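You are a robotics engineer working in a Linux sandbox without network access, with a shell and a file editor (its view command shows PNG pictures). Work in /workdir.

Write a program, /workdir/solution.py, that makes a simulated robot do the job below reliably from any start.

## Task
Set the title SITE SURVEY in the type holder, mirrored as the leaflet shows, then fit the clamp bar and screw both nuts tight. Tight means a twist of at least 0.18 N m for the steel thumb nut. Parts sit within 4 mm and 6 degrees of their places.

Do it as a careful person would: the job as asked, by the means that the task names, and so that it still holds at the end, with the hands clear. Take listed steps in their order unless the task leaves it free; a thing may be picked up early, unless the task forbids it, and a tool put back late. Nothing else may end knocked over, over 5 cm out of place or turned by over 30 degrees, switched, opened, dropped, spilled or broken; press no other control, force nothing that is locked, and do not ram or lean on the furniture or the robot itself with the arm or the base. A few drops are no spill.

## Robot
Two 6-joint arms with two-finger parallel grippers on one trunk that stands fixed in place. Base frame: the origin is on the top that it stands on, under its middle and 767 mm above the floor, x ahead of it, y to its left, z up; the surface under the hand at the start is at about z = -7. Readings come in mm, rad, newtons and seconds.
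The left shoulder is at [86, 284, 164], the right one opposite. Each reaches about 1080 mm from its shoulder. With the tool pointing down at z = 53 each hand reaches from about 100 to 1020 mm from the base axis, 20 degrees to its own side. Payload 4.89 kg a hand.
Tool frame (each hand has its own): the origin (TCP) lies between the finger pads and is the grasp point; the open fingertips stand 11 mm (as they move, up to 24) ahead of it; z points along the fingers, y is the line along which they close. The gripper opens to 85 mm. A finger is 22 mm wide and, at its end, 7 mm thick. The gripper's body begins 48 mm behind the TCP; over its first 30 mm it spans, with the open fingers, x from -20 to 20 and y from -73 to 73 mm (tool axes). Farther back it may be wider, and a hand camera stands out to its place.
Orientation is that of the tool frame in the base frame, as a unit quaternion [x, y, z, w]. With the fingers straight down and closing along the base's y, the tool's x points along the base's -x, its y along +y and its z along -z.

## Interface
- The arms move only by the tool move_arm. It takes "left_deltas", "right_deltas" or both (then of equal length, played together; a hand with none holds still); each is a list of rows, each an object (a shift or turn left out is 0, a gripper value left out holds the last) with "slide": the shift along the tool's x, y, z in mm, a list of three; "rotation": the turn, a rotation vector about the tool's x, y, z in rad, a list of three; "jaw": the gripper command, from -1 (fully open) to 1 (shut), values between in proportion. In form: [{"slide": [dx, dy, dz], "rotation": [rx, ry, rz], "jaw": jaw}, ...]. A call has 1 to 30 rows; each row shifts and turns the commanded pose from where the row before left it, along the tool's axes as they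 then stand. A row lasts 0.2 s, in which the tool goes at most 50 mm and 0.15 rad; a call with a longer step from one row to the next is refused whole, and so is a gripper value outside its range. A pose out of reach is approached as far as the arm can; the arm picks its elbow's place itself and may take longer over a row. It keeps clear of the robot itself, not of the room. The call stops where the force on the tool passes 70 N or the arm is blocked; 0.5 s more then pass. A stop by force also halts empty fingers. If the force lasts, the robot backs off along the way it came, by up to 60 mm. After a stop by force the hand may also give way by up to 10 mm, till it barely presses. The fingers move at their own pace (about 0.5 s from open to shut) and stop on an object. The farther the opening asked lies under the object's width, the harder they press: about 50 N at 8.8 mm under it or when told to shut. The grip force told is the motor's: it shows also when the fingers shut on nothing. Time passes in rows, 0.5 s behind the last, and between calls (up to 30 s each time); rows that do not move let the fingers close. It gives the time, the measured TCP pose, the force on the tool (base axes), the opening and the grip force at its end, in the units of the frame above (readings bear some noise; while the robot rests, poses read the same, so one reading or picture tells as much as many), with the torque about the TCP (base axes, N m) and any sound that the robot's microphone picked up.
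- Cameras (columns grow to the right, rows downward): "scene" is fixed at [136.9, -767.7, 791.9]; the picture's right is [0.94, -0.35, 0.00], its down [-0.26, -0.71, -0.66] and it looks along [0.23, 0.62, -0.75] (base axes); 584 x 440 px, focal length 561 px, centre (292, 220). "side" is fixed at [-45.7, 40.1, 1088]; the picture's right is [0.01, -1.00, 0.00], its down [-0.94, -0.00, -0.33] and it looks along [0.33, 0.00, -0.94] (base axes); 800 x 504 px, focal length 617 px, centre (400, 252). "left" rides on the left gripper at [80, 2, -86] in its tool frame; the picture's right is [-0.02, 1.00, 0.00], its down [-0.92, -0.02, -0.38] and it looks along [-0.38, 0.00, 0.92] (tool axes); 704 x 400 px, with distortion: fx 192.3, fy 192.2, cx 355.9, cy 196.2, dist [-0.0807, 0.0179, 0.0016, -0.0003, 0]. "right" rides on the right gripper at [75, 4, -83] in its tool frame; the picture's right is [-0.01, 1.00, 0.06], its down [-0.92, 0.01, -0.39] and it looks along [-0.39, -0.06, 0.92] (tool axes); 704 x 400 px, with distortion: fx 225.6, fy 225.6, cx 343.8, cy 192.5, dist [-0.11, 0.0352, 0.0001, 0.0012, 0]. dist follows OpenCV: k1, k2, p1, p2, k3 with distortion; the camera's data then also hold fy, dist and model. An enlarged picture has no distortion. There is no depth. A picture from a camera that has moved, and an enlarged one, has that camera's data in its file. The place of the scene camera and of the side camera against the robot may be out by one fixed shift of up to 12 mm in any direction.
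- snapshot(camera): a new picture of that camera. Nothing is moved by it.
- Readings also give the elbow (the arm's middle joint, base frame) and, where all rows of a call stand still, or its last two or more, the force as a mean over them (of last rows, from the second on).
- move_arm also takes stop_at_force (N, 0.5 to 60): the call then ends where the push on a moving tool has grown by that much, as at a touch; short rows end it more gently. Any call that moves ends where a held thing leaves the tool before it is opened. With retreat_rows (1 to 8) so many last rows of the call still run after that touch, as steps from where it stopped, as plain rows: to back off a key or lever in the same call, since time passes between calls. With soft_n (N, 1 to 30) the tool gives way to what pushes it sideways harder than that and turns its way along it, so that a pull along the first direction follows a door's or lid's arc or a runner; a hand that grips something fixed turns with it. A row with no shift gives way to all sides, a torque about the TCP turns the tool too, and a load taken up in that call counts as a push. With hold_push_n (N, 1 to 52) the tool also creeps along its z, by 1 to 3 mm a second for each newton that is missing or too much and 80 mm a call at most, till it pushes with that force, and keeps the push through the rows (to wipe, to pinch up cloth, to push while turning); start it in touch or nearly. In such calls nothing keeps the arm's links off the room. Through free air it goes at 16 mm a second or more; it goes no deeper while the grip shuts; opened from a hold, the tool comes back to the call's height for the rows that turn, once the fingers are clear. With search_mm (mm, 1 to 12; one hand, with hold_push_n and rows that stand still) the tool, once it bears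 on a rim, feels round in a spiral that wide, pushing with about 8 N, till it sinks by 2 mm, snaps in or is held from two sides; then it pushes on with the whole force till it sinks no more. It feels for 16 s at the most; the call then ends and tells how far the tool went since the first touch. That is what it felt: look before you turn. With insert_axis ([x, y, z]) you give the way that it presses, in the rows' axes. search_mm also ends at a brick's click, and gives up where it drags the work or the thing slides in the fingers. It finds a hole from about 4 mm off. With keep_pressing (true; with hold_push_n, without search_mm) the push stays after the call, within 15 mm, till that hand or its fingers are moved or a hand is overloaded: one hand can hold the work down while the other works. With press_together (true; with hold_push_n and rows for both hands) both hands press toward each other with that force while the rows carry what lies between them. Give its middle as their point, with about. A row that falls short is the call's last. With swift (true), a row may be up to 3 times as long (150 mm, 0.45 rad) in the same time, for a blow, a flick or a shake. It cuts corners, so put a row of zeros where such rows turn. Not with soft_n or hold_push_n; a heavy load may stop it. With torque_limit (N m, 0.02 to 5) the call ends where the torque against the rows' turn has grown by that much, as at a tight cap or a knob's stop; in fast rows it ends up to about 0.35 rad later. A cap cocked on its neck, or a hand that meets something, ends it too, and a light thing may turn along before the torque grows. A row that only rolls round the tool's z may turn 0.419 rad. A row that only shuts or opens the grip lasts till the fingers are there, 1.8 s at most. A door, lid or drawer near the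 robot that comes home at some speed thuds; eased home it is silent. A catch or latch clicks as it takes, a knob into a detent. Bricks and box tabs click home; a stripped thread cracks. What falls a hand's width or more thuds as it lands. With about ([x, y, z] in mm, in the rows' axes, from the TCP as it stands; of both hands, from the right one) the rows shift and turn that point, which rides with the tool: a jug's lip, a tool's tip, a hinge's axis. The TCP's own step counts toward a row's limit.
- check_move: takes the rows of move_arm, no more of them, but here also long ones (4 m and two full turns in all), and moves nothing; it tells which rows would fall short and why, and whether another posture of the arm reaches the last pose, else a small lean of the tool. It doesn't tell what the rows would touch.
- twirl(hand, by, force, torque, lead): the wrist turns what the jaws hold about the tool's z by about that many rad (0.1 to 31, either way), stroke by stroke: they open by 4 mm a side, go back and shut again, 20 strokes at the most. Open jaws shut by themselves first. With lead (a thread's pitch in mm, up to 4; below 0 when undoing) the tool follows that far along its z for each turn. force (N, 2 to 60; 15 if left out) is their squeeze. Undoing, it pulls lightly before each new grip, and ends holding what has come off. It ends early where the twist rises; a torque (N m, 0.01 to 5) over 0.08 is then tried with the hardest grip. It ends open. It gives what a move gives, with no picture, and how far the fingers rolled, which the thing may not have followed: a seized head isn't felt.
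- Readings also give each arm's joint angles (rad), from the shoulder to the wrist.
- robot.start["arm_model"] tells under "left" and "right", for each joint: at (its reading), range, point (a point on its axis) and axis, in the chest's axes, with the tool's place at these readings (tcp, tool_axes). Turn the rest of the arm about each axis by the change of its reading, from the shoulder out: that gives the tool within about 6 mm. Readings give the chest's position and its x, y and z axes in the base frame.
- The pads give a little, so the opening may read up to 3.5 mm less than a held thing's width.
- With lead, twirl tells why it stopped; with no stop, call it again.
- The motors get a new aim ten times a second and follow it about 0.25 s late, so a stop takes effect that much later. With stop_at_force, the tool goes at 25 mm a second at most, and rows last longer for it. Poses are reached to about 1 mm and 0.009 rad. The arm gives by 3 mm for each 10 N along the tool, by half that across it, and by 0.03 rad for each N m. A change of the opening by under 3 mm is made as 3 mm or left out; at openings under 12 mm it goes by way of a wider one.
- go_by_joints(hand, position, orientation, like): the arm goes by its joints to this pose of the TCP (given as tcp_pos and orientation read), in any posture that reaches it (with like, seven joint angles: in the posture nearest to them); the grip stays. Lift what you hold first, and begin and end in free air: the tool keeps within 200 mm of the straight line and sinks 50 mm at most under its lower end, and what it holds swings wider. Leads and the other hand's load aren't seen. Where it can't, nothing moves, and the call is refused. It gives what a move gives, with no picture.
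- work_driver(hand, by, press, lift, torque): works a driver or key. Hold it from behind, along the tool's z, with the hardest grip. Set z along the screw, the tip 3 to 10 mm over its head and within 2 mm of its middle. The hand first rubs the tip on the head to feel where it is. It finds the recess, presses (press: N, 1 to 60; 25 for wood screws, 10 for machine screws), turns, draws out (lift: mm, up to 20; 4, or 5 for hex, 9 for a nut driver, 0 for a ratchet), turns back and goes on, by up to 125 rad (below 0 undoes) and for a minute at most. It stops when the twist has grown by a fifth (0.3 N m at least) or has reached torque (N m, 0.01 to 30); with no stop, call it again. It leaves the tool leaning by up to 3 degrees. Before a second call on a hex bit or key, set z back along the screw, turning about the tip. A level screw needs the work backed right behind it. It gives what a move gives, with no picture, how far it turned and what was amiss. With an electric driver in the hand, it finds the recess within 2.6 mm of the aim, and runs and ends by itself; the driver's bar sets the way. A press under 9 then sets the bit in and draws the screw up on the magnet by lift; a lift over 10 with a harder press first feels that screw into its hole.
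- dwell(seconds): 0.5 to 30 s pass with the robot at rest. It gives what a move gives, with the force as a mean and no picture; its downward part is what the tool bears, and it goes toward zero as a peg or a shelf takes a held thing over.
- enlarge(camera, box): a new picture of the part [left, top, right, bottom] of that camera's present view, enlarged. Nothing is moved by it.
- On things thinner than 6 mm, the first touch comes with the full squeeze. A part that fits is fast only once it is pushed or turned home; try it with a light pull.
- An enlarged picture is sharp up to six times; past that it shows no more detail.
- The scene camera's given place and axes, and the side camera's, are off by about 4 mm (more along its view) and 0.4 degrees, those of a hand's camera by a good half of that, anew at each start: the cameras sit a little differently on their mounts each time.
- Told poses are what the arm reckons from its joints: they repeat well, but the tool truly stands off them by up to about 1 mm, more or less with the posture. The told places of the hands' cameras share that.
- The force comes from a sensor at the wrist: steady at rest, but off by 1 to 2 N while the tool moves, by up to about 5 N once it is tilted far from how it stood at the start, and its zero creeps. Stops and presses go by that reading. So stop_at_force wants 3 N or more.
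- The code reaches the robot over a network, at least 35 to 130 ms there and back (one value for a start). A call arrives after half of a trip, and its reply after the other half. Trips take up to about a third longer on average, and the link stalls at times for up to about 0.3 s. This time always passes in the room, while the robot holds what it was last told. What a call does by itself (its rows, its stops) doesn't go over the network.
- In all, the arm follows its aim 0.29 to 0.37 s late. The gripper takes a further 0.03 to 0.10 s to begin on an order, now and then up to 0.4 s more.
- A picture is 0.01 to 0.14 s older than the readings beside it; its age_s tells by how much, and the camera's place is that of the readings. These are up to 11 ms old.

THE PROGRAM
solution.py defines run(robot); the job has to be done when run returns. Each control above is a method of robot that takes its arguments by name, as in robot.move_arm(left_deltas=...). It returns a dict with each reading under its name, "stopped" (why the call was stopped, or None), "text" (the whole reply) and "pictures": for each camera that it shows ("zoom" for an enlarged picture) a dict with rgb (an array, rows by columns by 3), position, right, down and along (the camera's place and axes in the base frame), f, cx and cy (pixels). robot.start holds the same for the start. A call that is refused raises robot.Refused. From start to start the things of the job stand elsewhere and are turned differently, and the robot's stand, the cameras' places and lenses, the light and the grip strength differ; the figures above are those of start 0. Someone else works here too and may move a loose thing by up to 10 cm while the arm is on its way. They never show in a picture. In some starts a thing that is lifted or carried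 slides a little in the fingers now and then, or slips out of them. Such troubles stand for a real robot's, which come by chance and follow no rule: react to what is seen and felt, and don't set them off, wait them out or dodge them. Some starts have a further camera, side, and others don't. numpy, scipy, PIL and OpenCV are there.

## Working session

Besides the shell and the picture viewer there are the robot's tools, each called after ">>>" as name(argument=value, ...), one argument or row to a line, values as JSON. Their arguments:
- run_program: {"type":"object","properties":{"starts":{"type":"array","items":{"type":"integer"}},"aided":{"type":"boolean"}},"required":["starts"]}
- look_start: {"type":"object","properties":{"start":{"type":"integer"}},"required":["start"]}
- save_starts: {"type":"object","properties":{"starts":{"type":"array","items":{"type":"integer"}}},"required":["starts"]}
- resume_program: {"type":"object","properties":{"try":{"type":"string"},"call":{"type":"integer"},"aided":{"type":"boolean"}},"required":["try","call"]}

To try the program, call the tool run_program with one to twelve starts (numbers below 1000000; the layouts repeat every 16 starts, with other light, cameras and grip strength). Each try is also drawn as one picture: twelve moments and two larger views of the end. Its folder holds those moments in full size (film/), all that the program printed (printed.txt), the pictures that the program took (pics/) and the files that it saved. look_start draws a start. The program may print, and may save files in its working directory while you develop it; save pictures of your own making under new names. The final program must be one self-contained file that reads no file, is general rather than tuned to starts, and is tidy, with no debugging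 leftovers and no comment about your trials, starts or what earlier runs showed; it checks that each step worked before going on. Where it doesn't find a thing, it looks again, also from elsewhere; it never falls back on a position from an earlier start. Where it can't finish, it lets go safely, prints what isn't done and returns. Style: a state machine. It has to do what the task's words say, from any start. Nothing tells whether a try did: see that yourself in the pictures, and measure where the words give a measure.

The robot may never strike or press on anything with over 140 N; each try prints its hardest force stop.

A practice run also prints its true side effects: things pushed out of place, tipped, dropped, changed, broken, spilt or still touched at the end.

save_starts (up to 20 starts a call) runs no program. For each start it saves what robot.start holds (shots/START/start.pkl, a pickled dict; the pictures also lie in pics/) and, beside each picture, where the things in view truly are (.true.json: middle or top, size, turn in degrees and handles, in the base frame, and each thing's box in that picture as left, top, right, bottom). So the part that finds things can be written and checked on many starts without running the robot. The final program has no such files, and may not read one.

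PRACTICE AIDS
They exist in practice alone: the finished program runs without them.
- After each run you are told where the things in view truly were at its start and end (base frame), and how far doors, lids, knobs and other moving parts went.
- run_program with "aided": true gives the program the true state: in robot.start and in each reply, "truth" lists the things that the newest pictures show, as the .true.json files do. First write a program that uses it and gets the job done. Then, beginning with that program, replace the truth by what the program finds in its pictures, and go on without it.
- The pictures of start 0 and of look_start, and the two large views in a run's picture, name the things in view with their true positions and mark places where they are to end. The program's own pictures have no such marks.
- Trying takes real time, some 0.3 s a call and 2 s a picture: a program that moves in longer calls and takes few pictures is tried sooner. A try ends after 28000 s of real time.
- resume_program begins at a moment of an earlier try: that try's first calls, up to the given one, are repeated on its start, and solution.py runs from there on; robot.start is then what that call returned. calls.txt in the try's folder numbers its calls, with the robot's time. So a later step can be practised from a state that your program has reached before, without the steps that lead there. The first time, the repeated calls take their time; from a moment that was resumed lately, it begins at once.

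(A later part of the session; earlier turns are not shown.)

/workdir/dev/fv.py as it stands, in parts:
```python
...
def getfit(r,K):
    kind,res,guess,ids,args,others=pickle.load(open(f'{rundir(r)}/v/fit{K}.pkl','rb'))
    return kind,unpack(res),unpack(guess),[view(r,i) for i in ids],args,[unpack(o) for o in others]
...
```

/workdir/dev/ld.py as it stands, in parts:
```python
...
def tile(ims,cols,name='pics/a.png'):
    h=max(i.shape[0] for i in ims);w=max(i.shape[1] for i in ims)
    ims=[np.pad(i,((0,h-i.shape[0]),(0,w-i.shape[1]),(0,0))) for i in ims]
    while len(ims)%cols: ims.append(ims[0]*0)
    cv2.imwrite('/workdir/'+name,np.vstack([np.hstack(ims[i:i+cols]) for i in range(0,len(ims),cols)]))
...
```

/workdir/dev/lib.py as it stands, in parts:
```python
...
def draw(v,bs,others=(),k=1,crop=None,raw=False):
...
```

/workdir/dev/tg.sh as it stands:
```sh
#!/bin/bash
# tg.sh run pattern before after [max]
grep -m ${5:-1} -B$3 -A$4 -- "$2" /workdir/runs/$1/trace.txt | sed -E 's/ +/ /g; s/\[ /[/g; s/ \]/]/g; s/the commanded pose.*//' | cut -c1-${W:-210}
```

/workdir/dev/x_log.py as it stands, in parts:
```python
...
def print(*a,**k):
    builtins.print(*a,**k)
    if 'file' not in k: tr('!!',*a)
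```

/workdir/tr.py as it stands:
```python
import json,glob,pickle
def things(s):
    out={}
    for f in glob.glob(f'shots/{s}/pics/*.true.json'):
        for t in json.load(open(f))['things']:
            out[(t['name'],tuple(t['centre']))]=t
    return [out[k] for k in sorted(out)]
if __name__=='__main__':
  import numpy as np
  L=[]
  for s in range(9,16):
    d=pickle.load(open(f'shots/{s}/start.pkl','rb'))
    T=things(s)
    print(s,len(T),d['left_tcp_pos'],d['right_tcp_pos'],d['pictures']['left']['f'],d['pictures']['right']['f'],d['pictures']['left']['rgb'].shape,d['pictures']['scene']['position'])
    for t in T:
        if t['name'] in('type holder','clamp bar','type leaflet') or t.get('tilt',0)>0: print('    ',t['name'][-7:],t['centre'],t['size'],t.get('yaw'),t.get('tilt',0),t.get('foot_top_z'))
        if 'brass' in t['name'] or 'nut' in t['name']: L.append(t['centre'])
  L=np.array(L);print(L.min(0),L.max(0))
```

>>> run_program(
  starts=[25,12,0,1,4,5,7,11],
  aided=true,
)

```text
start 25: the program ran to its end; ended at 1480 s after 1089 calls; force stops 0; side effects: none; picture: runs/019_start25/film.png
truly, at the start (base frame, mm): type holder middle [333.0, 59.0, 12.0], turned 33.0 degrees; brass letter s middle [173.0, 268.0, 15.0], turned -150.0 degrees; brass letter i middle [354.0, -105.0, 10.0], turned -156.0 degrees; brass letter t middle [233.0, 410.0, 15.0], turned -168.0 degrees; brass letter e middle [290.0, 443.0, 10.0], turned 117.0 degrees; brass space middle [251.0, -277.0, 14.0], turned -120.0 degrees; brass letter s middle [219.0, 265.0, 15.0], turned 180.0 degrees; brass letter u middle [410.0, 367.0, 10.0], turned 102.0 degrees; brass letter r middle [265.0, -363.0, 16.0], turned 168.0 degrees; brass letter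 v middle [285.0, 240.0, 15.0], turned -5.0 degrees; brass letter e middle [202.0, -270.0, 10.0], turned -76.0 degrees; brass letter y middle [206.0, 353.0, 15.0], turned -180.0 degrees; clamp bar middle [380.0, -317.0, 21.0], turned 8.0 degrees; steel thumb nut middle [403.0, -243.0, 9.0], turned -52.0 degrees; steel thumb nut middle [193.0, -209.0, 3.0], turned -101.0 degrees; punch lever middle [289.0, 809.0, 109.0], turned to -0.0 degrees (shut 0.0, open 25.0)
truly, at the end (base frame, mm): type holder middle [333.0, 59.0, 12.0], turned 33.0 degrees; brass letter s middle [393.0, 109.0, 21.0], turned 33.0 degrees; brass letter i middle [383.0, 102.0, 21.0], turned 33.0 degrees; brass letter t middle [372.0, 95.0, 21.0], turned 33.0 degrees; brass letter e middle [360.0, 87.0, 21.0], turned 33.0 degrees; brass space middle [349.0, 80.0, 19.0], turned 33.0 degrees; brass letter s middle [339.0, 73.0, 21.0], turned 33.0 degrees; brass letter u middle [326.0, 64.0, 21.0], turned 33.0 degrees; brass letter r middle [312.0, 55.0, 21.0], turned 33.0 degrees; brass letter v middle [298.0, 46.0, 21.0], turned 33.0 degrees; brass letter e middle [211.0, -268.0, 5.0], turned -92.0 degrees; brass letter y middle [206.0, 353.0, 15.0], turned -180.0 degrees; clamp bar middle [378.0, -319.0, 21.0], turned 8.0 degrees; steel thumb nut middle [401.0, -245.0, 9.0], turned -52.0 degrees; steel thumb nut middle [193.0, -209.0, 3.0], turned -101.0 degrees; brass letter n middle [332.0, 380.0, 16.0], turned -84.0 degrees
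truly, parts that move: punch lever turns from 0 (shut) to 25 (open) degrees: -0 at the start, -0 to -0 on the way, -0 at the end; old report foot prong turns from 0 (shut) to 90 (open) degrees: 90 at the start, 90 to 90 on the way, 90 at the end; old report foot prong root turns from 0 (shut) to 75 (open) degrees: -0 at the start, -0 to -0 on the way, -0 at the end
: the right arm stopped: stopped in row 4 (right hand): the held thing left the tool; the commanded pose is now the measured one.
PICK: the right arm stopped: stopped in row 6 (right hand): the force on the tool changed by as much as was asked; the commanded pose now lies on the row's line, as far along as the tool got.
PICK: the right arm stopped: stopped in row 5 (right hand): the force on the tool changed by as much as was asked; the commanded pose now lies on the row's line, as far along as the tool got.
PICK: the right arm stopped: stopped in row 5 (right hand): the force on the tool changed by as much as was asked; the commanded pose now lies on the row's line, as far along as the tool got.
PICK: the right arm stopped: stopped in row 5 (right hand): the force on the tool changed by as much as was asked; the commanded pose now lies on the row's line, as far along as the tool got.
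PICK: the right arm stopped: stopped in row 6 (right hand): the force on the tool changed by as much as was asked; the commanded pose now lies on the row's line, as far along as the tool got.
PICK: the right arm stopped: stopped in row 6 (right hand): the force on the tool changed by as much as was asked; the commanded pose now lies on the row's line, as far along as the tool got.
PICK: the right arm stopped: stopped in row 6 (right hand): the force on the tool changed by as much as was asked; the commanded pose now lies on the row's line, as far along as the tool got.
PICK: the right arm stopped: stopped in row 5 (right hand): the force on the tool changed by as much as was asked; the commanded pose now lies on the row's line, as far along as the tool got.
PICK: the right arm stopped: stopped in row 5 (right hand): the force on the tool changed by as much as was asked; the commanded pose now lies on the row's line, as far along as the tool got.
PICK: the right arm stopped: stopped in row 6 (right hand): the force on the tool changed by as much as was asked; the commanded pose now lies on the row's line, as far along as the tool got.
PICK: the right arm stopped: stopped in row 6 (right hand): the force on the tool changed by as much as was asked; the commanded pose now lies on the row's line, as far along as the tool got.
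PICK: the right arm stopped: stopped in row 5 (right hand): the force on the tool changed by as much as was asked; the commanded pose now lies on the row's line, as far along as the tool got.
Not in place: letter E, letter Y, clamp bar, thumb nut, thumb nut

start 12: the program ran to its end; ended at 1569 s after 977 calls; force stops 0; side effects: none; picture: runs/019_start12/film.png
truly, at the start (base frame, mm): type holder middle [351.0, 3.0, 12.0], turned 161.0 degrees; brass letter s middle [464.0, 110.0, 15.0], turned 21.0 degrees; brass letter i middle [317.0, -438.0, 9.0], turned 151.0 degrees; brass letter t middle [278.0, 271.0, 15.0], turned -167.0 degrees; brass letter e middle [201.0, 117.0, 9.0], turned -81.0 degrees; brass space middle [410.0, -440.0, 8.0], turned -156.0 degrees; brass letter s middle [389.0, 145.0, 15.0], turned 44.0 degrees; brass letter u middle [363.0, -335.0, 15.0], turned -67.0 degrees; brass letter r middle [460.0, 202.0, 15.0], turned -58.0 degrees; brass letter v middle [232.0, 283.0, 9.0], turned 9.0 degrees; brass letter e middle [242.0, -198.0, 9.0], turned 105.0 degrees; brass letter y middle [352.0, 154.0, 15.0], turned -49.0 degrees; clamp bar middle [214.0, -387.0, 11.0], turned -106.0 degrees; steel thumb nut middle [382.0, -291.0, 9.0], turned 12.0 degrees; steel thumb nut middle [466.0, -176.0, 4.0], turned -73.0 degrees; type leaflet middle [655.0, -128.0, 140.0], turned -83.0 degrees
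truly, at the end (base frame, mm): type holder middle [351.0, 3.0, 12.0], turned 161.0 degrees; brass letter s middle [338.0, -1.0, 20.0], turned 161.0 degrees; brass letter i middle [293.0, 15.0, 20.0], turned 161.0 degrees; brass letter t middle [304.0, 11.0, 20.0], turned 161.0 degrees; brass letter e middle [316.0, 6.0, 20.0], turned 161.0 degrees; brass space middle [328.0, 3.0, 18.0], turned 161.0 degrees; brass letter s middle [282.0, 18.0, 20.0], turned 161.0 degrees; brass letter u middle [352.0, -6.0, 20.0], turned 161.0 degrees; brass letter r middle [366.0, -11.0, 20.0], turned 161.0 degrees; brass letter v middle [381.0, -16.0, 20.0], turned 161.0 degrees; brass letter e middle [396.0, -21.0, 20.0], turned 161.0 degrees; brass letter y middle [410.0, -26.0, 20.0], turned 161.0 degrees; clamp bar middle [356.0, 16.0, 21.0], turned -19.0 degrees; steel thumb nut middle [455.0, -19.0, 24.0], turned -109.0 degrees; steel thumb nut middle [256.0, 50.0, 24.0], turned -9.0 degrees; punch lever middle [361.0, 670.0, 110.0], turned to -0.0 degrees (shut 0.0, open 25.0)
truly, parts that move: punch lever turns from 0 (shut) to 25 (open) degrees: -0 at the start, -0 to -0 on the way, -0 at the end
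SET_PIECE: the left arm stopped: stopped in row 18 (left hand): the held thing left the tool; the commanded pose is now the measured one.
The space sits badly in the fingers and is taken anew.
The letter S sits badly in the fingers and is taken anew.
The letter E sits badly in the fingers and is taken anew.
PUT_DOWN: the right arm stopped: stopped in row 15 (right hand): the held thing left the tool; the commanded pose is now the measured one.
The title is set and clamped.

start 0: the program ran to its end; ended at 1256 s after 747 calls; force stops 0; side effects: none; picture: runs/019_start0/film.png
truly, at the start (base frame, mm): type holder middle [351.0, -40.0, 7.0], turned 1.0 degrees; brass letter s middle [211.0, 250.0, 4.0], turned 68.0 degrees; brass letter i middle [301.0, -372.0, 10.0], turned 57.0 degrees; brass letter t middle [410.0, 184.0, 11.0], turned -3.0 degrees; brass letter e middle [227.0, 121.0, 4.0], turned 14.0 degrees; brass space middle [402.0, -296.0, 9.0], turned 56.0 degrees; brass letter s middle [414.0, 262.0, 11.0], turned 35.0 degrees; brass letter u middle [391.0, 289.0, 11.0], turned 8.0 degrees; brass letter r middle [364.0, -480.0, 4.0], turned -12.0 degrees; brass letter v middle [222.0, 313.0, 4.0], turned 40.0 degrees; brass letter e middle [187.0, -419.0, 10.0], turned -156.0 degrees; brass letter y middle [373.0, 75.0, 4.0], turned 2.0 degrees; clamp bar middle [218.0, -205.0, 6.0], turned -24.0 degrees; steel thumb nut middle [351.0, -326.0, 4.0], turned 63.0 degrees; steel thumb nut middle [210.0, -321.0, 4.0], turned 116.0 degrees; type leaflet middle [628.0, -186.0, 120.0], turned -93.0 degrees
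truly, at the end (base frame, mm): type holder middle [357.0, -41.0, 7.0], turned 1.0 degrees; brass letter s middle [367.0, -33.0, 15.0], turned 1.0 degrees; brass letter i middle [417.0, -33.0, 15.0], turned -179.0 degrees; brass letter t middle [405.0, -33.0, 15.0], turned 1.0 degrees; brass letter e middle [391.0, -33.0, 15.0], turned 1.0 degrees; brass space middle [379.0, -33.0, 13.0], turned 1.0 degrees; brass letter s middle [428.0, -32.0, 15.0], turned 1.0 degrees; brass letter u middle [353.0, -34.0, 15.0], turned 1.0 degrees; brass letter r middle [337.0, -34.0, 15.0], turned 1.0 degrees; brass letter v middle [321.0, -34.0, 15.0], turned 1.0 degrees; brass letter e middle [305.0, -34.0, 15.0], turned 1.0 degrees; brass letter y middle [290.0, -34.0, 15.0], turned 1.0 degrees; clamp bar middle [357.0, -56.0, 16.0], turned -179.0 degrees; steel thumb nut middle [465.0, -54.0, 20.0], turned -138.0 degrees; steel thumb nut middle [250.0, -57.0, 20.0], turned 167.0 degrees; clamp board middle [321.0, -343.0, -1.0], turned -94.0 degrees
truly, parts that move: punch lever turns from 0 (shut) to 25 (open) degrees: -0 at the start, -0 to -0 on the way, -0 at the end
The thumb nut sits badly in the fingers and is taken anew.
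The title is set and clamped.

start 1: the program ran to its end; ended at 1627 s after 945 calls; force stops 0; side effects: none; picture: runs/019_start1/film.png
truly, at the start (base frame, mm): type holder middle [393.0, 100.0, 9.0], turned 155.0 degrees; brass letter s middle [388.0, 240.0, 13.0], turned 105.0 degrees; brass letter i middle [454.0, -171.0, 13.0], turned 146.0 degrees; brass letter t middle [527.0, 279.0, 6.0], turned -43.0 degrees; brass letter e middle [477.0, 250.0, 13.0], turned -170.0 degrees; brass space middle [397.0, -217.0, 11.0], turned 166.0 degrees; brass letter s middle [495.0, 370.0, 13.0], turned 164.0 degrees; brass letter u middle [236.0, 359.0, 6.0], turned 81.0 degrees; brass letter r middle [240.0, -344.0, 13.0], turned 180.0 degrees; brass letter v middle [321.0, 436.0, 13.0], turned -47.0 degrees; brass letter e middle [427.0, -255.0, 13.0], turned -33.0 degrees; brass letter y middle [273.0, 277.0, 13.0], turned 53.0 degrees; clamp bar middle [295.0, -305.0, 18.0], turned 174.0 degrees; steel thumb nut middle [227.0, -252.0, 6.0], turned 20.0 degrees; steel thumb nut middle [415.0, -151.0, 6.0], turned 164.0 degrees; type leaflet middle [684.0, 60.0, 118.0], turned -103.0 degrees
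truly, at the end (base frame, mm): type holder middle [393.0, 100.0, 9.0], turned 155.0 degrees; brass letter s middle [378.0, 97.0, 18.0], turned 155.0 degrees; brass letter i middle [327.0, 120.0, 18.0], turned 155.0 degrees; brass letter t middle [339.0, 114.0, 18.0], turned 155.0 degrees; brass letter e middle [441.0, 68.0, 18.0], turned 155.0 degrees; brass space middle [366.0, 102.0, 17.0], turned -25.0 degrees; brass letter s middle [316.0, 125.0, 18.0], turned 155.0 degrees; brass letter u middle [393.0, 90.0, 18.0], turned 155.0 degrees; brass letter r middle [409.0, 83.0, 18.0], turned 155.0 degrees; brass letter v middle [426.0, 75.0, 18.0], turned 155.0 degrees; brass letter e middle [354.0, 108.0, 18.0], turned 155.0 degrees; brass letter y middle [458.0, 60.0, 18.0], turned 156.0 degrees; clamp bar middle [399.0, 114.0, 19.0], turned 156.0 degrees; steel thumb nut middle [510.0, 64.0, 24.0], turned 20.0 degrees; steel thumb nut middle [289.0, 164.0, 24.0], turned -144.0 degrees; brass letter n middle [465.0, 379.0, 12.0], turned -96.0 degrees
truly, parts that move: old report foot prong turns from 0 (shut) to 90 (open) degrees: 90 at the start, 90 to 90 on the way, 90 at the end; old report foot prong root turns from 0 (shut) to 75 (open) degrees: -0 at the start, -0 to -0 on the way, -0 at the end
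PICK: the left arm stopped: stopped in row 4 (left hand): the held thing left the tool; the commanded pose is now the measured one.
The title is set and clamped.

start 4: the program ran to its end; ended at 1708 s after 985 calls; force stops 0; side effects: pen pot tipped; pot pencil was pushed out of place; pen pot was pushed out of place; pot pencil was pushed out of place; picture: runs/019_start4/film.png
truly, at the start (base frame, mm): type holder middle [314.0, 27.0, 8.0], turned -46.0 degrees; brass letter s middle [239.0, 323.0, 12.0], turned 6.0 degrees; brass letter i middle [360.0, -379.0, 6.0], turned 37.0 degrees; brass letter t middle [442.0, 165.0, 6.0], turned -39.0 degrees; brass letter e middle [430.0, 230.0, 6.0], turned 1.0 degrees; brass space middle [451.0, -269.0, 10.0], turned -58.0 degrees; brass letter s middle [265.0, -286.0, 12.0], turned 162.0 degrees; brass letter u middle [143.0, 277.0, 6.0], turned 2.0 degrees; brass letter r middle [167.0, -294.0, 6.0], turned -82.0 degrees; brass letter v middle [290.0, 335.0, 12.0], turned 26.0 degrees; brass letter e middle [281.0, 280.0, 12.0], turned 28.0 degrees; brass letter y middle [235.0, 252.0, 12.0], turned -143.0 degrees; clamp bar middle [307.0, -339.0, 17.0], turned -172.0 degrees; steel thumb nut middle [264.0, -191.0, 5.0], turned 59.0 degrees; steel thumb nut middle [301.0, -382.0, -1.0], turned 38.0 degrees; type leaflet middle [614.0, 65.0, 137.0], turned -95.0 degrees
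truly, at the end (base frame, mm): type holder middle [316.0, 21.0, 8.0], turned -47.0 degrees; brass letter s middle [375.0, -29.0, 17.0], turned -47.0 degrees; brass letter i middle [366.0, -20.0, 17.0], turned -47.0 degrees; brass letter t middle [358.0, -11.0, 17.0], turned -47.0 degrees; brass letter e middle [285.0, 67.0, 17.0], turned -47.0 degrees; brass space middle [339.0, 9.0, 15.0], turned -47.0 degrees; brass letter s middle [330.0, 18.0, 17.0], turned -47.0 degrees; brass letter u middle [320.0, 30.0, 17.0], turned -47.0 degrees; brass letter r middle [308.0, 42.0, 17.0], turned -47.0 degrees; brass letter v middle [296.0, 55.0, 17.0], turned -47.0 degrees; brass letter e middle [347.0, 0.0, 17.0], turned -47.0 degrees; brass letter y middle [273.0, 79.0, 17.0], turned -47.0 degrees; clamp bar middle [305.0, 11.0, 18.0], turned -47.0 degrees; steel thumb nut middle [227.0, 94.0, 22.0], turned -173.0 degrees; steel thumb nut middle [384.0, -73.0, 22.0], turned 44.0 degrees; brass letter n middle [323.0, 389.0, 12.0], turned -75.0 degrees
truly, parts that move: old report foot prong turns from 0 (shut) to 90 (open) degrees: 90 at the start, 90 to 90 on the way, 90 at the end; old report foot prong root turns from 0 (shut) to 75 (open) degrees: -0 at the start, -0 to -0 on the way, -0 at the end
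A place could not be inspected: the left arm fell short of its goal.
A place could not be inspected: the left arm fell short of its goal.
START_NUT: the right arm stopped: stopped in row 2 (right hand): the force on the tool changed by as much as was asked; the commanded pose now lies on the row's line, as far along as the tool got.
The thumb nut sits badly in the fingers and is taken anew.
The title is set and clamped.

start 5: the program ran to its end; ended at 1577 s after 949 calls; force stops 0; side effects: pen pot was pushed out of place; picture: runs/019_start5/film.png
truly, at the start (base frame, mm): type holder middle [331.0, 72.0, 8.0], turned -126.0 degrees; brass letter s middle [433.0, 390.0, 6.0], turned -72.0 degrees; brass letter i middle [289.0, -105.0, 6.0], turned -104.0 degrees; brass letter t middle [498.0, -335.0, 12.0], turned 4.0 degrees; brass letter e middle [248.0, 235.0, 12.0], turned -3.0 degrees; brass space middle [403.0, -150.0, 10.0], turned -111.0 degrees; brass letter s middle [158.0, 231.0, 6.0], turned 173.0 degrees; brass letter u middle [155.0, 177.0, 6.0], turned -36.0 degrees; brass letter r middle [410.0, 287.0, 12.0], turned 47.0 degrees; brass letter v middle [364.0, 346.0, 12.0], turned 84.0 degrees; brass letter e middle [356.0, -178.0, 12.0], turned 102.0 degrees; brass letter y middle [185.0, 394.0, 12.0], turned 74.0 degrees; clamp bar middle [388.0, -309.0, 17.0], turned 5.0 degrees; steel thumb nut middle [255.0, -166.0, 5.0], turned -74.0 degrees; steel thumb nut middle [193.0, -122.0, -1.0], turned -146.0 degrees; pencil middle [615.0, 537.0, 73.0], turned -13.0 degrees
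truly, at the end (base frame, mm): type holder middle [330.0, 72.0, 8.0], turned -126.0 degrees; brass letter s middle [291.0, 3.0, 17.0], turned -126.0 degrees; brass letter i middle [298.0, 13.0, 17.0], turned 54.0 degrees; brass letter t middle [306.0, 23.0, 17.0], turned -126.0 degrees; brass letter e middle [315.0, 36.0, 17.0], turned -126.0 degrees; brass space middle [322.0, 47.0, 16.0], turned 54.0 degrees; brass letter s middle [330.0, 57.0, 17.0], turned -126.0 degrees; brass letter u middle [339.0, 70.0, 17.0], turned -126.0 degrees; brass letter r middle [350.0, 84.0, 17.0], turned -126.0 degrees; brass letter v middle [360.0, 99.0, 17.0], turned -126.0 degrees; brass letter e middle [370.0, 113.0, 17.0], turned -126.0 degrees; brass letter y middle [381.0, 127.0, 17.0], turned -126.0 degrees; clamp bar middle [318.0, 82.0, 18.0], turned -126.0 degrees; steel thumb nut middle [388.0, 178.0, 22.0], turned -99.0 degrees; steel thumb nut middle [248.0, -15.0, 22.0], turned 78.0 degrees; brass letter n middle [349.0, 428.0, 10.0], turned -80.0 degrees
truly, parts that move: old report foot prong root turns from 0 (shut) to 75 (open) degrees: -0 at the start, -0 to -0 on the way, -0 at the end; old report front cover spine turns from 0 (shut) to 90 (open) degrees: 92.1 at the start, 92.1 to 92.1 on the way, 92.1 at the end
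FIT_BAR: the right arm stopped: stopped in row 3 (right hand): it sank and bears again, or is held from two sides; the commanded pose is now the measured one.
FIT_BAR: the right arm stopped: stopped in row 5 (right hand): the force on the tool changed by as much as was asked; the commanded pose now lies on the row's line, as far along as the tool got.
The title is set and clamped.

start 7: the program ran to its end; ended at 1402 s after 996 calls; force stops 0; side effects: none; picture: runs/019_start7/film.png
truly, at the start (base frame, mm): type holder middle [360.0, 3.0, 8.0], turned -11.0 degrees; brass letter s middle [271.0, 426.0, 5.0], turned -178.0 degrees; brass letter i middle [476.0, -162.0, 5.0], turned 146.0 degrees; brass letter t middle [533.0, 224.0, 5.0], turned 107.0 degrees; brass letter e middle [367.0, -250.0, 11.0], turned 153.0 degrees; brass space middle [272.0, 216.0, 9.0], turned 155.0 degrees; brass letter s middle [236.0, 186.0, 5.0], turned 23.0 degrees; brass letter u middle [551.0, 356.0, 5.0], turned 49.0 degrees; brass letter r middle [392.0, 314.0, 11.0], turned -106.0 degrees; brass letter v middle [406.0, -262.0, 11.0], turned -16.0 degrees; brass letter e middle [224.0, -336.0, 11.0], turned -104.0 degrees; brass letter y middle [302.0, 245.0, 11.0], turned -94.0 degrees; clamp bar middle [403.0, -366.0, 16.0], turned -50.0 degrees; steel thumb nut middle [302.0, -261.0, 5.0], turned 103.0 degrees; steel thumb nut middle [184.0, -179.0, -2.0], turned -50.0 degrees; brass letter o middle [447.0, 221.0, 11.0], turned -99.0 degrees
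truly, at the end (base frame, mm): type holder middle [360.0, 3.0, 8.0], turned -11.0 degrees; brass letter s middle [437.0, -4.0, 16.0], turned -11.0 degrees; brass letter i middle [426.0, -2.0, 16.0], turned 169.0 degrees; brass letter t middle [413.0, 1.0, 16.0], turned -11.0 degrees; brass letter e middle [398.0, 4.0, 16.0], turned -11.0 degrees; brass space middle [386.0, 7.0, 14.0], turned -11.0 degrees; brass letter s middle [374.0, 9.0, 16.0], turned -11.0 degrees; brass letter u middle [358.0, 12.0, 16.0], turned -11.0 degrees; brass letter r middle [342.0, 15.0, 16.0], turned -11.0 degrees; brass letter v middle [325.0, 19.0, 16.0], turned -11.0 degrees; brass letter e middle [308.0, 22.0, 16.0], turned -11.0 degrees; brass letter y middle [292.0, 25.0, 16.0], turned -11.0 degrees; clamp bar middle [240.0, -100.0, 3.0], turned 0.0 degrees; steel thumb nut middle [302.0, -261.0, 5.0], turned 103.0 degrees; steel thumb nut middle [184.0, -179.0, -2.0], turned -50.0 degrees; brass letter n middle [466.0, 353.0, 11.0], turned -97.0 degrees
truly, parts that move: old report foot prong turns from 0 (shut) to 90 (open) degrees: 90 at the start, 90 to 90 on the way, 90 at the end; old report foot prong root turns from 0 (shut) to 75 (open) degrees: -0 at the start, -0 to -0 on the way, -0 at the end
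Not in place: clamp bar, thumb nut, thumb nut

start 11: the program ran to its end; ended at 1395 s after 843 calls; force stops 0; side effects: none; picture: runs/019_start11/film.png
truly, at the start (base frame, mm): type holder middle [395.0, 14.0, 5.0], turned -27.0 degrees; brass letter s middle [259.0, 281.0, 8.0], turned 160.0 degrees; brass letter i middle [340.0, 273.0, 8.0], turned 133.0 degrees; brass letter t middle [258.0, 132.0, 2.0], turned 49.0 degrees; brass letter e middle [469.0, 336.0, 2.0], turned 125.0 degrees; brass space middle [532.0, -260.0, 6.0], turned -125.0 degrees; brass letter s middle [329.0, -231.0, 8.0], turned 30.0 degrees; brass letter u middle [475.0, 244.0, 2.0], turned 22.0 degrees; brass letter r middle [499.0, -381.0, 2.0], turned 12.0 degrees; brass letter v middle [398.0, 390.0, 8.0], turned 50.0 degrees; brass letter e middle [552.0, -168.0, 2.0], turned -168.0 degrees; brass letter y middle [276.0, 398.0, 2.0], turned -45.0 degrees; clamp bar middle [289.0, -346.0, 6.0], turned -136.0 degrees; steel thumb nut middle [476.0, -245.0, 2.0], turned -168.0 degrees; steel thumb nut middle [250.0, -157.0, -4.0], turned -83.0 degrees; brass letter l middle [497.0, -173.0, 9.0], turned -84.0 degrees
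truly, at the end (base frame, mm): type holder middle [397.0, 14.0, 5.0], turned -27.0 degrees; brass letter s middle [411.0, 15.0, 13.0], turned -26.0 degrees; brass letter i middle [455.0, -7.0, 13.0], turned 154.0 degrees; brass letter t middle [444.0, -2.0, 13.0], turned -26.0 degrees; brass letter e middle [432.0, 5.0, 13.0], turned -26.0 degrees; brass space middle [421.0, 10.0, 11.0], turned -26.0 degrees; brass letter s middle [465.0, -12.0, 13.0], turned -26.0 degrees; brass letter u middle [398.0, 22.0, 13.0], turned -27.0 degrees; brass letter r middle [383.0, 29.0, 13.0], turned -27.0 degrees; brass letter v middle [368.0, 37.0, 13.0], turned -27.0 degrees; brass letter e middle [354.0, 43.0, 13.0], turned -27.0 degrees; brass letter y middle [340.0, 51.0, 13.0], turned -26.0 degrees; clamp bar middle [391.0, 1.0, 14.0], turned -27.0 degrees; steel thumb nut middle [293.0, 49.0, 18.0], turned 105.0 degrees; steel thumb nut middle [488.0, -48.0, 18.0], turned -161.0 degrees; brass letter n middle [387.0, 354.0, 9.0], turned -80.0 degrees
PICK: the fingers did not close on the letter S.
PICK: the right arm stopped: stopped in row 4 (right hand): the held thing left the tool; the commanded pose is now the measured one.
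The letter S sits badly in the fingers and is taken anew.
The thumb nut sits badly in the fingers and is taken anew.
The title is set and clamped.
```

```bash
cd /workdir/dev
W=130 ./tg.sh 019_start4 "could not be inspected" 4 0 2 | sed 's/err.*F/F/'; for s in 4 5; do echo "-- $s"; grep -E "mv l" ../runs/019_start$s/trace.txt | tr -d '[]' | awk '$5>500 || ($6>455 && $7<200)' | tr -s ' ' | cut -c1-40 | head -8; grep -E "leads nut" ../runs/019_start$s/trace.txt; done; cd ..; python3 -c "
from tr import things
for s in (4,5):
    print(s,[(t['name'],t['centre'],t['size']) for t in things(s) if 'pot' in t['name'] or 'pencil' in t['name']])
import cv2,numpy as np,glob
cv2.imwrite('pics/a.png',np.hstack([cv2.resize(cv2.imread(f'runs/019_start{s}/film.png')[:200,:960],None,fx=.8,fy=.8) for s in (4,5)]))"
```

```text
 350.1 mv r 14 [329.9 -450. 298.1] F [-0.4 -1.1 -0.3]
 352.8 mv l 9 [629.2 577.4 72.8] F [0.4 -0.3 0.]
 357.3 mv l 15 [629.7 576.2 73.2] F [0. 0.3 0.1]
 357.3 identify #32 [85, 86] ' ' at [645.8 587.9 5.] yaw 150.0 up [-0.04 -1. -0.04] sc 1.023 score 0.52 0.00
 361.8 !! A place could not be inspected: the left arm fell short of its goal.
 365.1 !! A place could not be inspected: the left arm fell short of its goal.
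-- 4
 289.2 mv l 21 652.8 461.2 117. err 0.9 
 294.0 mv l 16 617.9 458. 123.1 err 0.1 
 352.8 mv l 9 629.2 577.4 72.8 err 1.41 
 357.3 mv l 15 629.7 576.2 73.2 err -0.0
 112.1   leads nut [(264, -190, 5, 1.02, 0.68), (302, -382, 0, 1.02, 0.55), (356, 258, 0, 1.02, 0.45), (430, 228, -9, 1.02, 0.45)]
-- 5
 262.6 mv l 12 600.1 549.2 72.2 err 0.76
 265.7 mv l 11 600. 549.2 72.1 err 0.37 
 281.5 mv l 8 564.3 551.8 73.5 err -0.3 
 284.6 mv l 11 564.5 551.6 73.9 err -0.4
 312.2 mv l 11 636.1 548.5 73.4 err -0.2
 315.4 mv l 11 636. 548.4 73.2 err -0.33
 101.0   leads nut [(256, -164, 6, 1.06, 0.69), (194, -122, 1, 1.06, 0.51), (367, 285, 13, 1.06, 0.46), (354, -178, 0, 1.06, 0.38)]
4 []
5 [('pencil', [615.0, 537.0, 73.0], [181.0, 8.0, 8.0])]
```

View /workdir/pics/a.png

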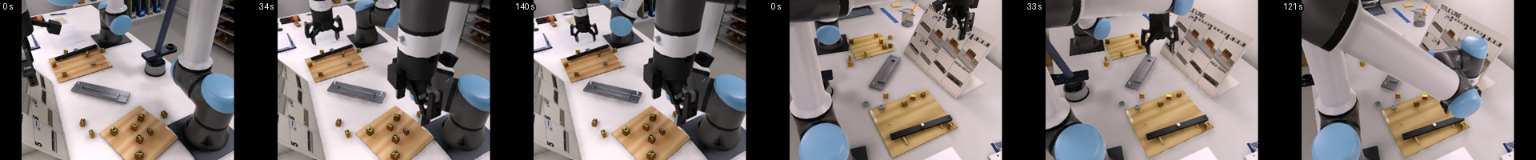

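```bash
cd /workdir/dev; for s in 4 5; do echo "-- $s"; awk '$1<640' ../runs/019_start$s/trace.txt | grep -E "identify|SURVEY|leads unk|PICK 0" | sed -E 's/yaw.*score//; s/identify//; s/\[([0-9]+, )+/[/' | tr -s ' ' | cut -c1-110 | awk '/PICK/{exit} {printf "%s |", $0}'; echo; done
```

```text
-- 4
 5.6 SURVEY 0 call 2 cpu 0 | 158.9 #10 [45] 'I' at [ 360. -379.2 5.4] 0.99 0.42 | 171.7 #11 [47] 'R' at [ 167. -293.9 5.9] 0.96 0.41 | 183.4 #12 [49] 'S' at [ 264.6 -285.9 11.7] 0.99 0.46 | 189.6 #13 [51] ' ' at [ 451.2 -269.5 10.5] 0.94 0.00 | 193.6 #14 [52] ' ' at [ 451.1 -269.6 10.7] 0.94 0.00 | 199.4 #15 [54] 'L' at [ 423. -165. 11.4] 0.99 0.40 | 206.2 #16 [56] ' ' at [431.5 141.6 -15.2] 0.07 0.00 | 217.5 #17 [58] 'E' at [429.4 229.5 6.6] 0.99 0.34 | 229.2 #18 [60] 'Y' at [235.1 251.4 11.7] 0.99 0.51 | 235.1 #19 [62] 'O' at [355.2 262.4 12.7] 0.91 0.43 | 247.6 #20 [64] 'U' at [142.5 276.6 5.8] 0.99 0.37 | 259.0 #21 [66] 'E' at [281. 279.4 11.5] 0.99 0.41 | 264.7 #22 [68] 'S' at [239.2 322.8 11.8] 0.98 0.48 | 271.1 #23 [70] 'V' at [290.1 335.1 11.9] 0.99 0.40 | 276.6 #24 [72] 'N' at [323.4 388.9 12.3] 0.87 0.37 | 276.6 leads unknown [(442, 164, 8, 1.0, 0.82), (618, 458, 8, 1.0, 0.69), (216, 242, 8, 1.0, 0.25), (258, -318 | 282.7 #25 [74] ' ' at [421.8 175.8 -14.7] 0.02 0.00 | 294.0 #26 [76] ' ' at [618.8 465.9 23.9] 0.40 0.00 | 307.1 #27 [78] 'U' at [233.9 249.5 13.8] 0.66 -0.05 | 313.6 #28 [79] 'Y' at [234.9 251.5 11.5] 0.99 0.40 | 330.7 #29 [81] ' ' at [ 247.4 -312.7 -8.2] 0.49 0.00 | 337.2 #30 [82] ' ' at [ 250.3 -317.3 -8.1] 0.48 0.00 | 344.9 #31 [84] ' ' at [259.5 86.2 23.8] 0.58 0.00 | 357.3 #32 [86] ' ' at [645.8 587.9 5. ] 0.52 0.00 |
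-- 5
 5.4 SURVEY 0 call 2 cpu 0 | 141.6 #10 [45] 'T' at [ 497.6 -334.6 10.6] 0.97 0.43 | 148.0 #11 [47] 'E' at [ 355.3 -177.1 10.7] 0.95 0.39 | 153.2 #12 [49] ' ' at [ 402.9 -149.8 10.2] 0.93 0.00 | 157.0 #13 [50] ' ' at [ 402.8 -149.9 10.2] 0.92 0.00 | 162.3 #14 [52] 'L' at [ 453. -148.1 10.6] 0.84 0.35 | 168.0 #15 [54] 'I' at [ 288.1 -104.3 4.6] 0.96 0.44 | 180.4 #16 [56] 'U' at [155.4 177.3 4.9] 0.95 0.47 | 185.9 #17 [58] 'S' at [158. 230.7 5. ] 0.94 0.47 | 191.7 #18 [60] 'E' at [248.7 234.8 11.3] 0.97 0.42 | 197.4 #19 [62] 'O' at [370.7 285.6 9.3] 0.86 -0.09 | 201.2 #20 [63] 'O' at [370.6 285.3 9.5] 0.77 -0.09 | 205.3 #21 [64] 'O' at [370.5 285.4 9.3] 0.77 -0.10 | 210.8 #22 [66] 'R' at [410. 286.5 11.4] 0.98 0.41 | 216.0 #23 [68] 'V' at [364. 346.1 11.2] 0.93 0.43 | 221.0 #24 [70] 'S' at [432.8 390. 5.4] 0.97 0.42 | 231.3 #25 [72] ' ' at [173. 385.1 11. ] 0.45 0.00 | 237.0 #26 [74] 'U' at [348. 427.4 10.1] 0.67 -0.09 | 240.7 #27 [75] 'R' at [348. 427.9 8.5] 0.54 -0.05 | 244.2 #28 [76] 'U' at [347.9 428.1 8.7] 0.67 -0.10 | 244.2 leads unknown [(190, 392, 8, 1.0, 0.8), (600, 550, 8, 1.0, 0.72), (612, -466, 8, 1.0, 0.45), (564, 552, | 258.6 #29 [78] ' ' at [170.5 405.7 14.8] 0.73 0.00 | 265.7 #30 [80] ' ' at [584.7 530.4 -7.3] 0.05 0.00 | 274.9 #31 [82] ' ' at [ 630.2 -452.9 6.8] 0.70 0.00 | 284.6 #32 [84] ' ' at [535.9 553.2 -5.7] 0.05 0.00 | 299.6 #33 [86] ' ' at [164.2 419.4 -9.6] 0.50 0.00 | 308.4 #34 [87] 'S' at [147.8 429.2 1.9] 0.38 -0.09 | 315.4 #35 [89] ' ' at [658.1 560.6 25.5] 0.09 0.00 | 322.6 #36 [91] 'E' at [248.5 235. 11. ] 0.93 0.43 | 333.5 #37 [93] ' ' at [402.4 125. 6.9] 0.59 0.00 |
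```

```bash
cd /workdir/dev; grep -E "'bar'|leads bar" ../runs/019_start7/trace.txt | tr -s ' ' | sed -E 's/ sc [0-9.]+//' | cut -c1-150; echo; grep "grasp 'E' at \[2[01]" ../runs/019_start25/trace.txt | tr -s ' ' | sed -E 's/ sc [0-9.]+//' | cut -c1-170 | head -9
```

```text
 66.4 leads bar [(404, -366, 14, 1.03, 0.82), (374, -330, 14, 1.03, 0.56)]
 96.1 locate #6 [36, 37, 38, 39] 'bar' at [ 403. -366. 16.8] yaw 129.7 up [-0.05 -0.04 1. ] score 0.89 [ 0.15 0.36 3.06 -2.18 2.85 -0.23]
 96.1 locate #7 [36, 37, 38, 39] 'bar' at [ 403. -366. 16.8] yaw 129.7 up [-0.05 -0.04 1. ] score 0.89 [-0. -0. 0. -0. 0. -0.]
 672.8 grasp 'bar' at [ 403. -366. 16.8] yaw 129.7 up [-0.05 -0.04 1. ] score 0.94 right rest [0. 0. 1.] lean 3 roll 53 play 14 room 25.00 rough 0.00
 678.6 track #120 [186, 187] 'bar' 0.94 [-0.08 0.16 -0. -0.05 0.03 0.21]
 687.0 refit #121 [188, 189] 'bar' 0.95 [-0.14 0.06 -0.26 -0.8 0.06 -0.07]
 705.9 locate #122 [190, 191, 192, 193] 'bar' at [ 240.6 -100.6 3.8] yaw 179.8 up [ 0. -0.02 1. ] score 0.88 [-0.58 -0.2 -0.24 -1.07 -0.04 -0.25]
 705.9 locate #123 [190, 191, 192, 193] 'bar' at [ 240.6 -100.6 3.8] yaw 179.8 up [ 0. -0.02 1. ] score 0.87 [ 0. -0. -0. -0.04 -0. 0. ]
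 705.9 grasp 'bar' at [ 240.6 -100.6 3.8] yaw 179.8 up [ 0. -0.02 1. ] score 0.96 right rest [0. 0. 1.] lean 1 roll 51 play 14 room 25.00 rough 0.00
 726.0 track #124 [194, 195] 'bar' 0.93 [ 0.08 0.2 -0. 0. 0. 0.24]
 733.4 refit #125 [196, 197] 'bar' 0.96 [ 0.81 -0.25 -0.24 0.77 -0.04 -0.02]
 751.0 locate #126 [198, 199, 200, 201] 'bar' at [240.4 -99.7 3.4] yaw 180.0 up [ 0. -0.01 1. ] score 0.91 [-0.53 0.08 -0.46 -0.47 -0.01 0.04]
 751.0 locate #127 [198, 199, 200, 201] 'bar' at [240.4 -99.7 3.4] yaw 180.0 up [ 0. -0.01 1. ] score 0.91 [-0. -0. -0. -0. -0. 0.]
 751.0 grasp 'bar' at [240.4 -99.7 3.4] yaw 180.0 up [ 0. -0.01 1. ] score 0.98 right rest [0. 0. 1.] lean 0 roll 51 play 14 room 25.00 rough 0.00
 775.4 track #128 [202, 203] 'bar' 0.98 [ 0.06 0.03 -0. 0. 0. 0.12]
 782.7 refit #129 [204, 205] 'bar' 0.94 [ 0.3 0.4 -0. 0.11 0.04 -0.14]
 801.4 locate #130 [206, 207, 208, 209] 'bar' at [240.3 -99.8 3.5] yaw 179.9 up [-0. 0. 1.] score 0.94 [-0.32 -0.24 0.09 0.03 0.05 0.02]
 801.4 locate #131 [206, 207, 208, 209] 'bar' at [240.3 -99.8 3.5] yaw 179.9 up [-0. 0. 1.] score 0.95 [-0. -0. -0. -0. -0. 0.]
 801.4 grasp 'bar' at [240.3 -99.8 3.5] yaw 179.9 up [-0. 0. 1.] score 0.98 right rest [0. 0. 1.] lean 0 roll 51 play 14 room 25.00 rough 0.00
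 821.7 track #132 [210, 211] 'bar' 0.97 [-0.08 0.38 0. -0. 0. 0.17]
 829.1 refit #133 [212, 213] 'bar' 0.94 [ 0.03 -0.27 -0.22 -0.36 0.1 -0.05]
 854.1 locate #134 [214, 215, 216, 217] 'bar' at [239.8 -99.9 3.6] yaw 180.0 up [0. 0.01 1. ] score 0.90 [-0.14 -0.06 0.13 0.42 -0.18 -0.03]
 854.1 locate #135 [214, 215, 216, 217] 'bar' at [239.8 -99.9 3.6] yaw 180.0 up [0. 0.01 1. ] score 0.90 [ 0. 0. -0. 0. -0. -0.]
 854.1 grasp 'bar' at [239.8 -99.9 3.6] yaw 180.0 up [0. 0.01 1. ] score 0.94 right rest [0. 0. 1.] lean 0 roll 51 play 14 room 25.00 rough 0.00
 878.8 track #136 [218, 219] 'bar' 0.93 [-0.1 0.03 -0. -0. 0. 0.16]
 885.9 refit #137 [220, 221] 'bar' 0.95 [ 0.11 0.3 -0.06 -0.72 0.29 -0.03]
 906.8 locate #138 [222, 223, 224, 225] 'bar' at [240.5 -99.8 3.4] yaw 179.9 up [-0. -0. 1.] score 0.94 [-0.54 -0.35 -0.13 -0. 0.14 -0.1 ]
 906.8 locate #139 [222, 223, 224, 225] 'bar' at [240.5 -99.8 3.4] yaw 179.9 up [-0. -0. 1.] score 0.94 [ 0. 0. 0. 0. -0. -0.]
 906.8 grasp 'bar' at [240.5 -99.8 3.4] yaw 179.9 up [-0. -0. 1.] score 0.96 right rest [0. 0. 1.] lean 0 roll 51 play 14 room 25.00 rough 0.00
 930.1 track #140 [226, 227] 'bar' 0.98 [ 0.11 -0.16 -0. -0. 0. 0.1 ]
 937.7 refit #141 [228, 229] 'bar' 0.94 [ 0.46 0.2 0.06 -0.36 0. 0.05]
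 962.3 locate #142 [230, 231, 232, 233] 'bar' at [ 240.6 -100.4 3.6] yaw 180.0 up [ 0. -0. 1.] score 0.96 [-0.5 0.3 -0.39 -0.14 -0.04 -0.1 ]
 962.3 locate #143 [230, 231, 232, 233] 'bar' at [ 240.6 -100.4 3.6] yaw 180.0 up [ 0. -0. 1.] score 0.96 [ 0. 0. 0. -0. -0. 0.]
 962.3 grasp 'bar' at [ 240.6 -100.4 3.6] yaw 180.0 up [ 0. -0. 1.] score 0.97 right rest [0. 0. 1.] lean 0 roll 51 play 14 room 25.00 rough 0.00
 986.5 track #144 [234, 235] 'bar' 0.97 [ 0.16 -0.1 -0. -0. 0. 0.11]
 993.9 refit #145 [236, 237] 'bar' 0.95 [ 0.5 0.09 -0.06 -0.28 0.13 -0.2 ]
1013.7 locate #146 [238, 239, 240, 241] 'bar' at [240.2 -99.7 3.5] yaw 179.9 up [-0. -0.02 1. ] score 0.93 [-0.38 -0.36 -0.39 -1.02 0.03 -0.09]
1013.7 locate #147 [238, 239, 240, 241] 'bar' at [240.2 -99.7 3.5] yaw 179.9 up [-0. -0.02 1. ] score 0.93 [ 0. -0. -0. -0.01 -0. 0. ]
1013.7 grasp 'bar' at [240.2 -99.7 3.5] yaw 179.9 up [-0. -0.02 1. ] score 0.96 right rest [0. 0. 1.] lean 1 roll 51 play 14 room 25.00 rough 0.00
1035.0 track #148 [242, 243] 'bar' 0.98 [ 0.07 0.17 -0. 0. 0.02 0.19]
1042.7 refit #149 [244, 245] 'bar' 0.96 [ 0.32 0.24 -0.15 0.93 0.13 0.16]
1066.9 locate #150 [246, 247, 248, 249] 'bar' at [240.5 -99.6 3.5] yaw 180.0 up [-0. -0. 1.] score 0.96 [-0.31 -0.18 -0.23 -0.11 0.01 -0.09]
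1066.9 locate #151 [246, 247, 248, 249] 'bar' at [240.5 -99.6 3.5] yaw 180.0 up [-0. -0. 1.] score 0.96 [-0. -0. -0. -0. 0. -0.]
1066.9 grasp 'bar' at [240.5 -99.6 3.5] yaw 180.0 up [-0. -0. 1.] score 0.97 right rest [0. 0. 1.] lean 0 roll 51 play 14 room 25.00 rough 0.00
1091.6 track #152 [250, 251] 'bar' 0.97 [ 0.09 -0.07 -0. 0. 0. 0.15]
1098.8 refit #153 [252, 253] 'bar' 0.95 [ 0.32 0.08 -0.3 -0.22 0.11 -0.06]
1120.0 locate #154 [254, 255, 256, 257] 'bar' at [ 240.5 -100.3 3.6] yaw 179.9 up [-0. 0. 1.] score 0.94 [-0.64 -0.12 -0.2 0.05 0.12 -0.11]
1120.0 locate #155 [254, 255, 256, 257] 'bar' at [ 240.5 -100.3 3.6] yaw 179.9 up [-0. 0. 1.] score 0.94 [-0. 0. -0. 0.01 -0. 0. ]
1120.0 grasp 'bar' at [ 240.5 -100.3 3.6] yaw 179.9 up [-0. 0. 1.] score 0.96 right rest [0. 0. 1.] lean 0 roll 51 play 14 room 25.00 rough 0.00
1141.3 track #156 [258, 259] 'bar' 0.97 [-0. 0.35 -0. -0. 0. 0.09]
1148.6 refit #157 [260, 261] 'bar' 0.95 [ 0.13 -0.26 -0.08 -0.38 -0.01 -0.02]
1168.6 locate #158 [262, 263, 264, 265] 'bar' at [240.3 -99.7 3.9] yaw 180.0 up [ 0. -0.01 1. ] score 0.95 [-0.18 0.2 0. -0.56 -0.01 -0.05]
1168.6 locate #159 [262, 263, 264, 265] 'bar' at [240.3 -99.7 3.9] yaw 180.0 up [ 0. -0.01 1. ] score 0.95 [ 0. 0. 0. -0. 0. -0.]
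1168.6 grasp 'bar' at [240.3 -99.7 3.9] yaw 180.0 up [ 0. -0.01 1. ] score 0.96 right rest [0. 0. 1.] lean 0 roll 51 play 14 room 25.00 rough 0.00
1189.1 track #160 [266, 267] 'bar' 0.91 [ 0.05 0.26 -0. 0. -0. 0.14]
1196.5 refit #161 [268, 269] 'bar' 0.95 [ 0.29 -0.28 -0.55 0.27 0.14 -0.07]
1220.8 locate #162 [270, 271, 272, 273] 'bar' at [240.9 -99.5 3.7] yaw 179.9 up [-0. -0.01 1. ] score 0.96 [-0.58 -0.1 0.29 -0.49 0.16 -0.11]
1220.8 locate #163 [270, 271, 272, 273] 'bar' at [240.9 -99.5 3.7] yaw 179.9 up [-0. -0.01 1. ] score 0.96 [ 0. -0. -0. -0.01 0. -0. ]
1220.8 grasp 'bar' at [240.9 -99.5 3.7] yaw 179.9 up [-0. -0.01 1. ] score 0.97 right rest [0. 0. 1.] lean 0 roll 51 play 14 room 25.00 rough 0.00
1246.0 track #164 [274, 275] 'bar' 0.98 [ 0.15 0.04 0. 0. -0. 0.11]
1253.5 refit #165 [276, 277] 'bar' 0.95 [-0.6 0.03 -0.08 0.21 0.08 0.08]
1278.0 locate #166 [278, 279, 280, 281] 'bar' at [ 240.3 -100. 3.6] yaw 180.0 up [0. 0. 1.] score 0.91 [-0.07 -0.16 -0.18 0.01 -0.08 -0.07]
1278.0 locate #167 [278, 279, 280, 281] 'bar' at [ 240.3 -100. 3.6] yaw 180.0 up [0. 0. 1.] score 0.91 [ 0. -0. 0. -0. 0. 0.]
1278.0 grasp 'bar' at [ 240.3 -100. 3.6] yaw 180.0 up [0. 0. 1.] score 0.97 right rest [0. 0. 1.] lean 0 roll 51 play 14 room 25.00 rough 0.00
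1302.9 track #168 [282, 283] 'bar' 0.96 [-0.02 0.19 -0. -0. 0. 0.14]
1310.1 refit #169 [284, 285] 'bar' 0.95 [-0.37 0.01 -0.35 -0.3 0.14 -0.07]
1330.1 locate #170 [286, 287, 288, 289] 'bar' at [ 240.1 -100. 3.5] yaw 179.9 up [ 0. -0.01 1. ] score 0.93 [-0.36 -0.4 0.08 -0.67 -0.03 -0.13]
1330.1 locate #171 [286, 287, 288, 289] 'bar' at [ 240.1 -100. 3.5] yaw 179.9 up [ 0. -0.01 1. ] score 0.93 [ 0. -0. -0. -0.01 0. -0. ]
1330.1 grasp 'bar' at [ 240.1 -100. 3.5] yaw 179.9 up [ 0. -0.01 1. ] score 0.96 right rest [0. 0. 1.] lean 0 roll 51 play 14 room 25.00 rough 0.00
1352.2 track #172 [290, 291] 'bar' 0.97 [-0.02 0.21 -0. 0. 0.01 0.19]
1359.6 refit #173 [292, 293] 'bar' 0.95 [-0.49 -0.04 -0.2 0.48 0.18 -0.23]
1380.7 locate #174 [294, 295, 296, 297] 'bar' at [ 240.5 -100. 3.6] yaw 179.9 up [-0. 0. 1.] score 0.95 [-0.07 0.15 -0.07 0.02 0.07 -0.12]
1380.7 locate #175 [294, 295, 296, 297] 'bar' at [ 240.5 -100. 3.6] yaw 179.9 up [-0. 0. 1.] score 0.95 [-0. 0. -0. 0. -0. -0.]
```

```bash
cd /workdir/dev; grep -E "grasp 'E' at \[ ?2[01]" ../runs/019_start25/trace.txt | tr -s ' ' | sed -E 's/ sc [0-9.]+//; s/score [0-9.]+ right//' | cut -c1-150 | head -7; python3 - <<'EOF'
from fv import *
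ims=[]
for r,K in (('019_start4',16),('019_start5',25),('019_start5',19)):
    k,res,g,V,a,o=getfit(r,K)
    for v in V: ims.append(draw(v,[res],o,k=250/v.rgb.shape[0]))
tile([ims[i] for i in (0,2,4,1,3,5)],3)
EOF
```

```text
 853.5 grasp 'E' at [ 201.7 -270.3 9.6] yaw -76.1 up [0. 0. 1.]  rest [0. 0. 1.] lean 20 roll 70 play 14 room 25.00 rough 0.18
 900.5 grasp 'E' at [ 211.8 -266.8 5.4] yaw -115.3 up [ 1. -0. -0.]  rest [1. 0. 0.] lean 24 roll -6 play 6 room 17.30 rough 0.29
 943.2 grasp 'E' at [ 211.8 -266.8 5.5] yaw 54.2 up [1. 0. 0.]  rest [1. 0. 0.] lean 16 roll -121 play 14 room 25.00 rough 0.69
 988.5 grasp 'E' at [ 211.7 -266.9 5.5] yaw -80.6 up [-1. 0. 0.]  rest [0. 1. 0.] lean 45 roll -4 play 14 room 6.90 rough 0.27
1032.7 grasp 'E' at [ 211.9 -266.8 5.5] yaw -118.0 up [ 1. -0. -0.]  rest [1. 0. 0.] lean 40 roll 37 play 14 room 16.86 rough 0.74
1088.3 grasp 'E' at [ 211.8 -267. 5.4] yaw -128.5 up [ 1. -0. -0.]  rest [1. 0. 0.] lean 44 roll -146 play 14 room 14.48 rough 0.82
1148.7 grasp 'E' at [ 211.7 -267. 5.3] yaw -140.9 up [ 1. -0. -0.]  rest [1. 0. 0.] lean 16 roll 59 play 14 room 25.00 rough 0.87
```

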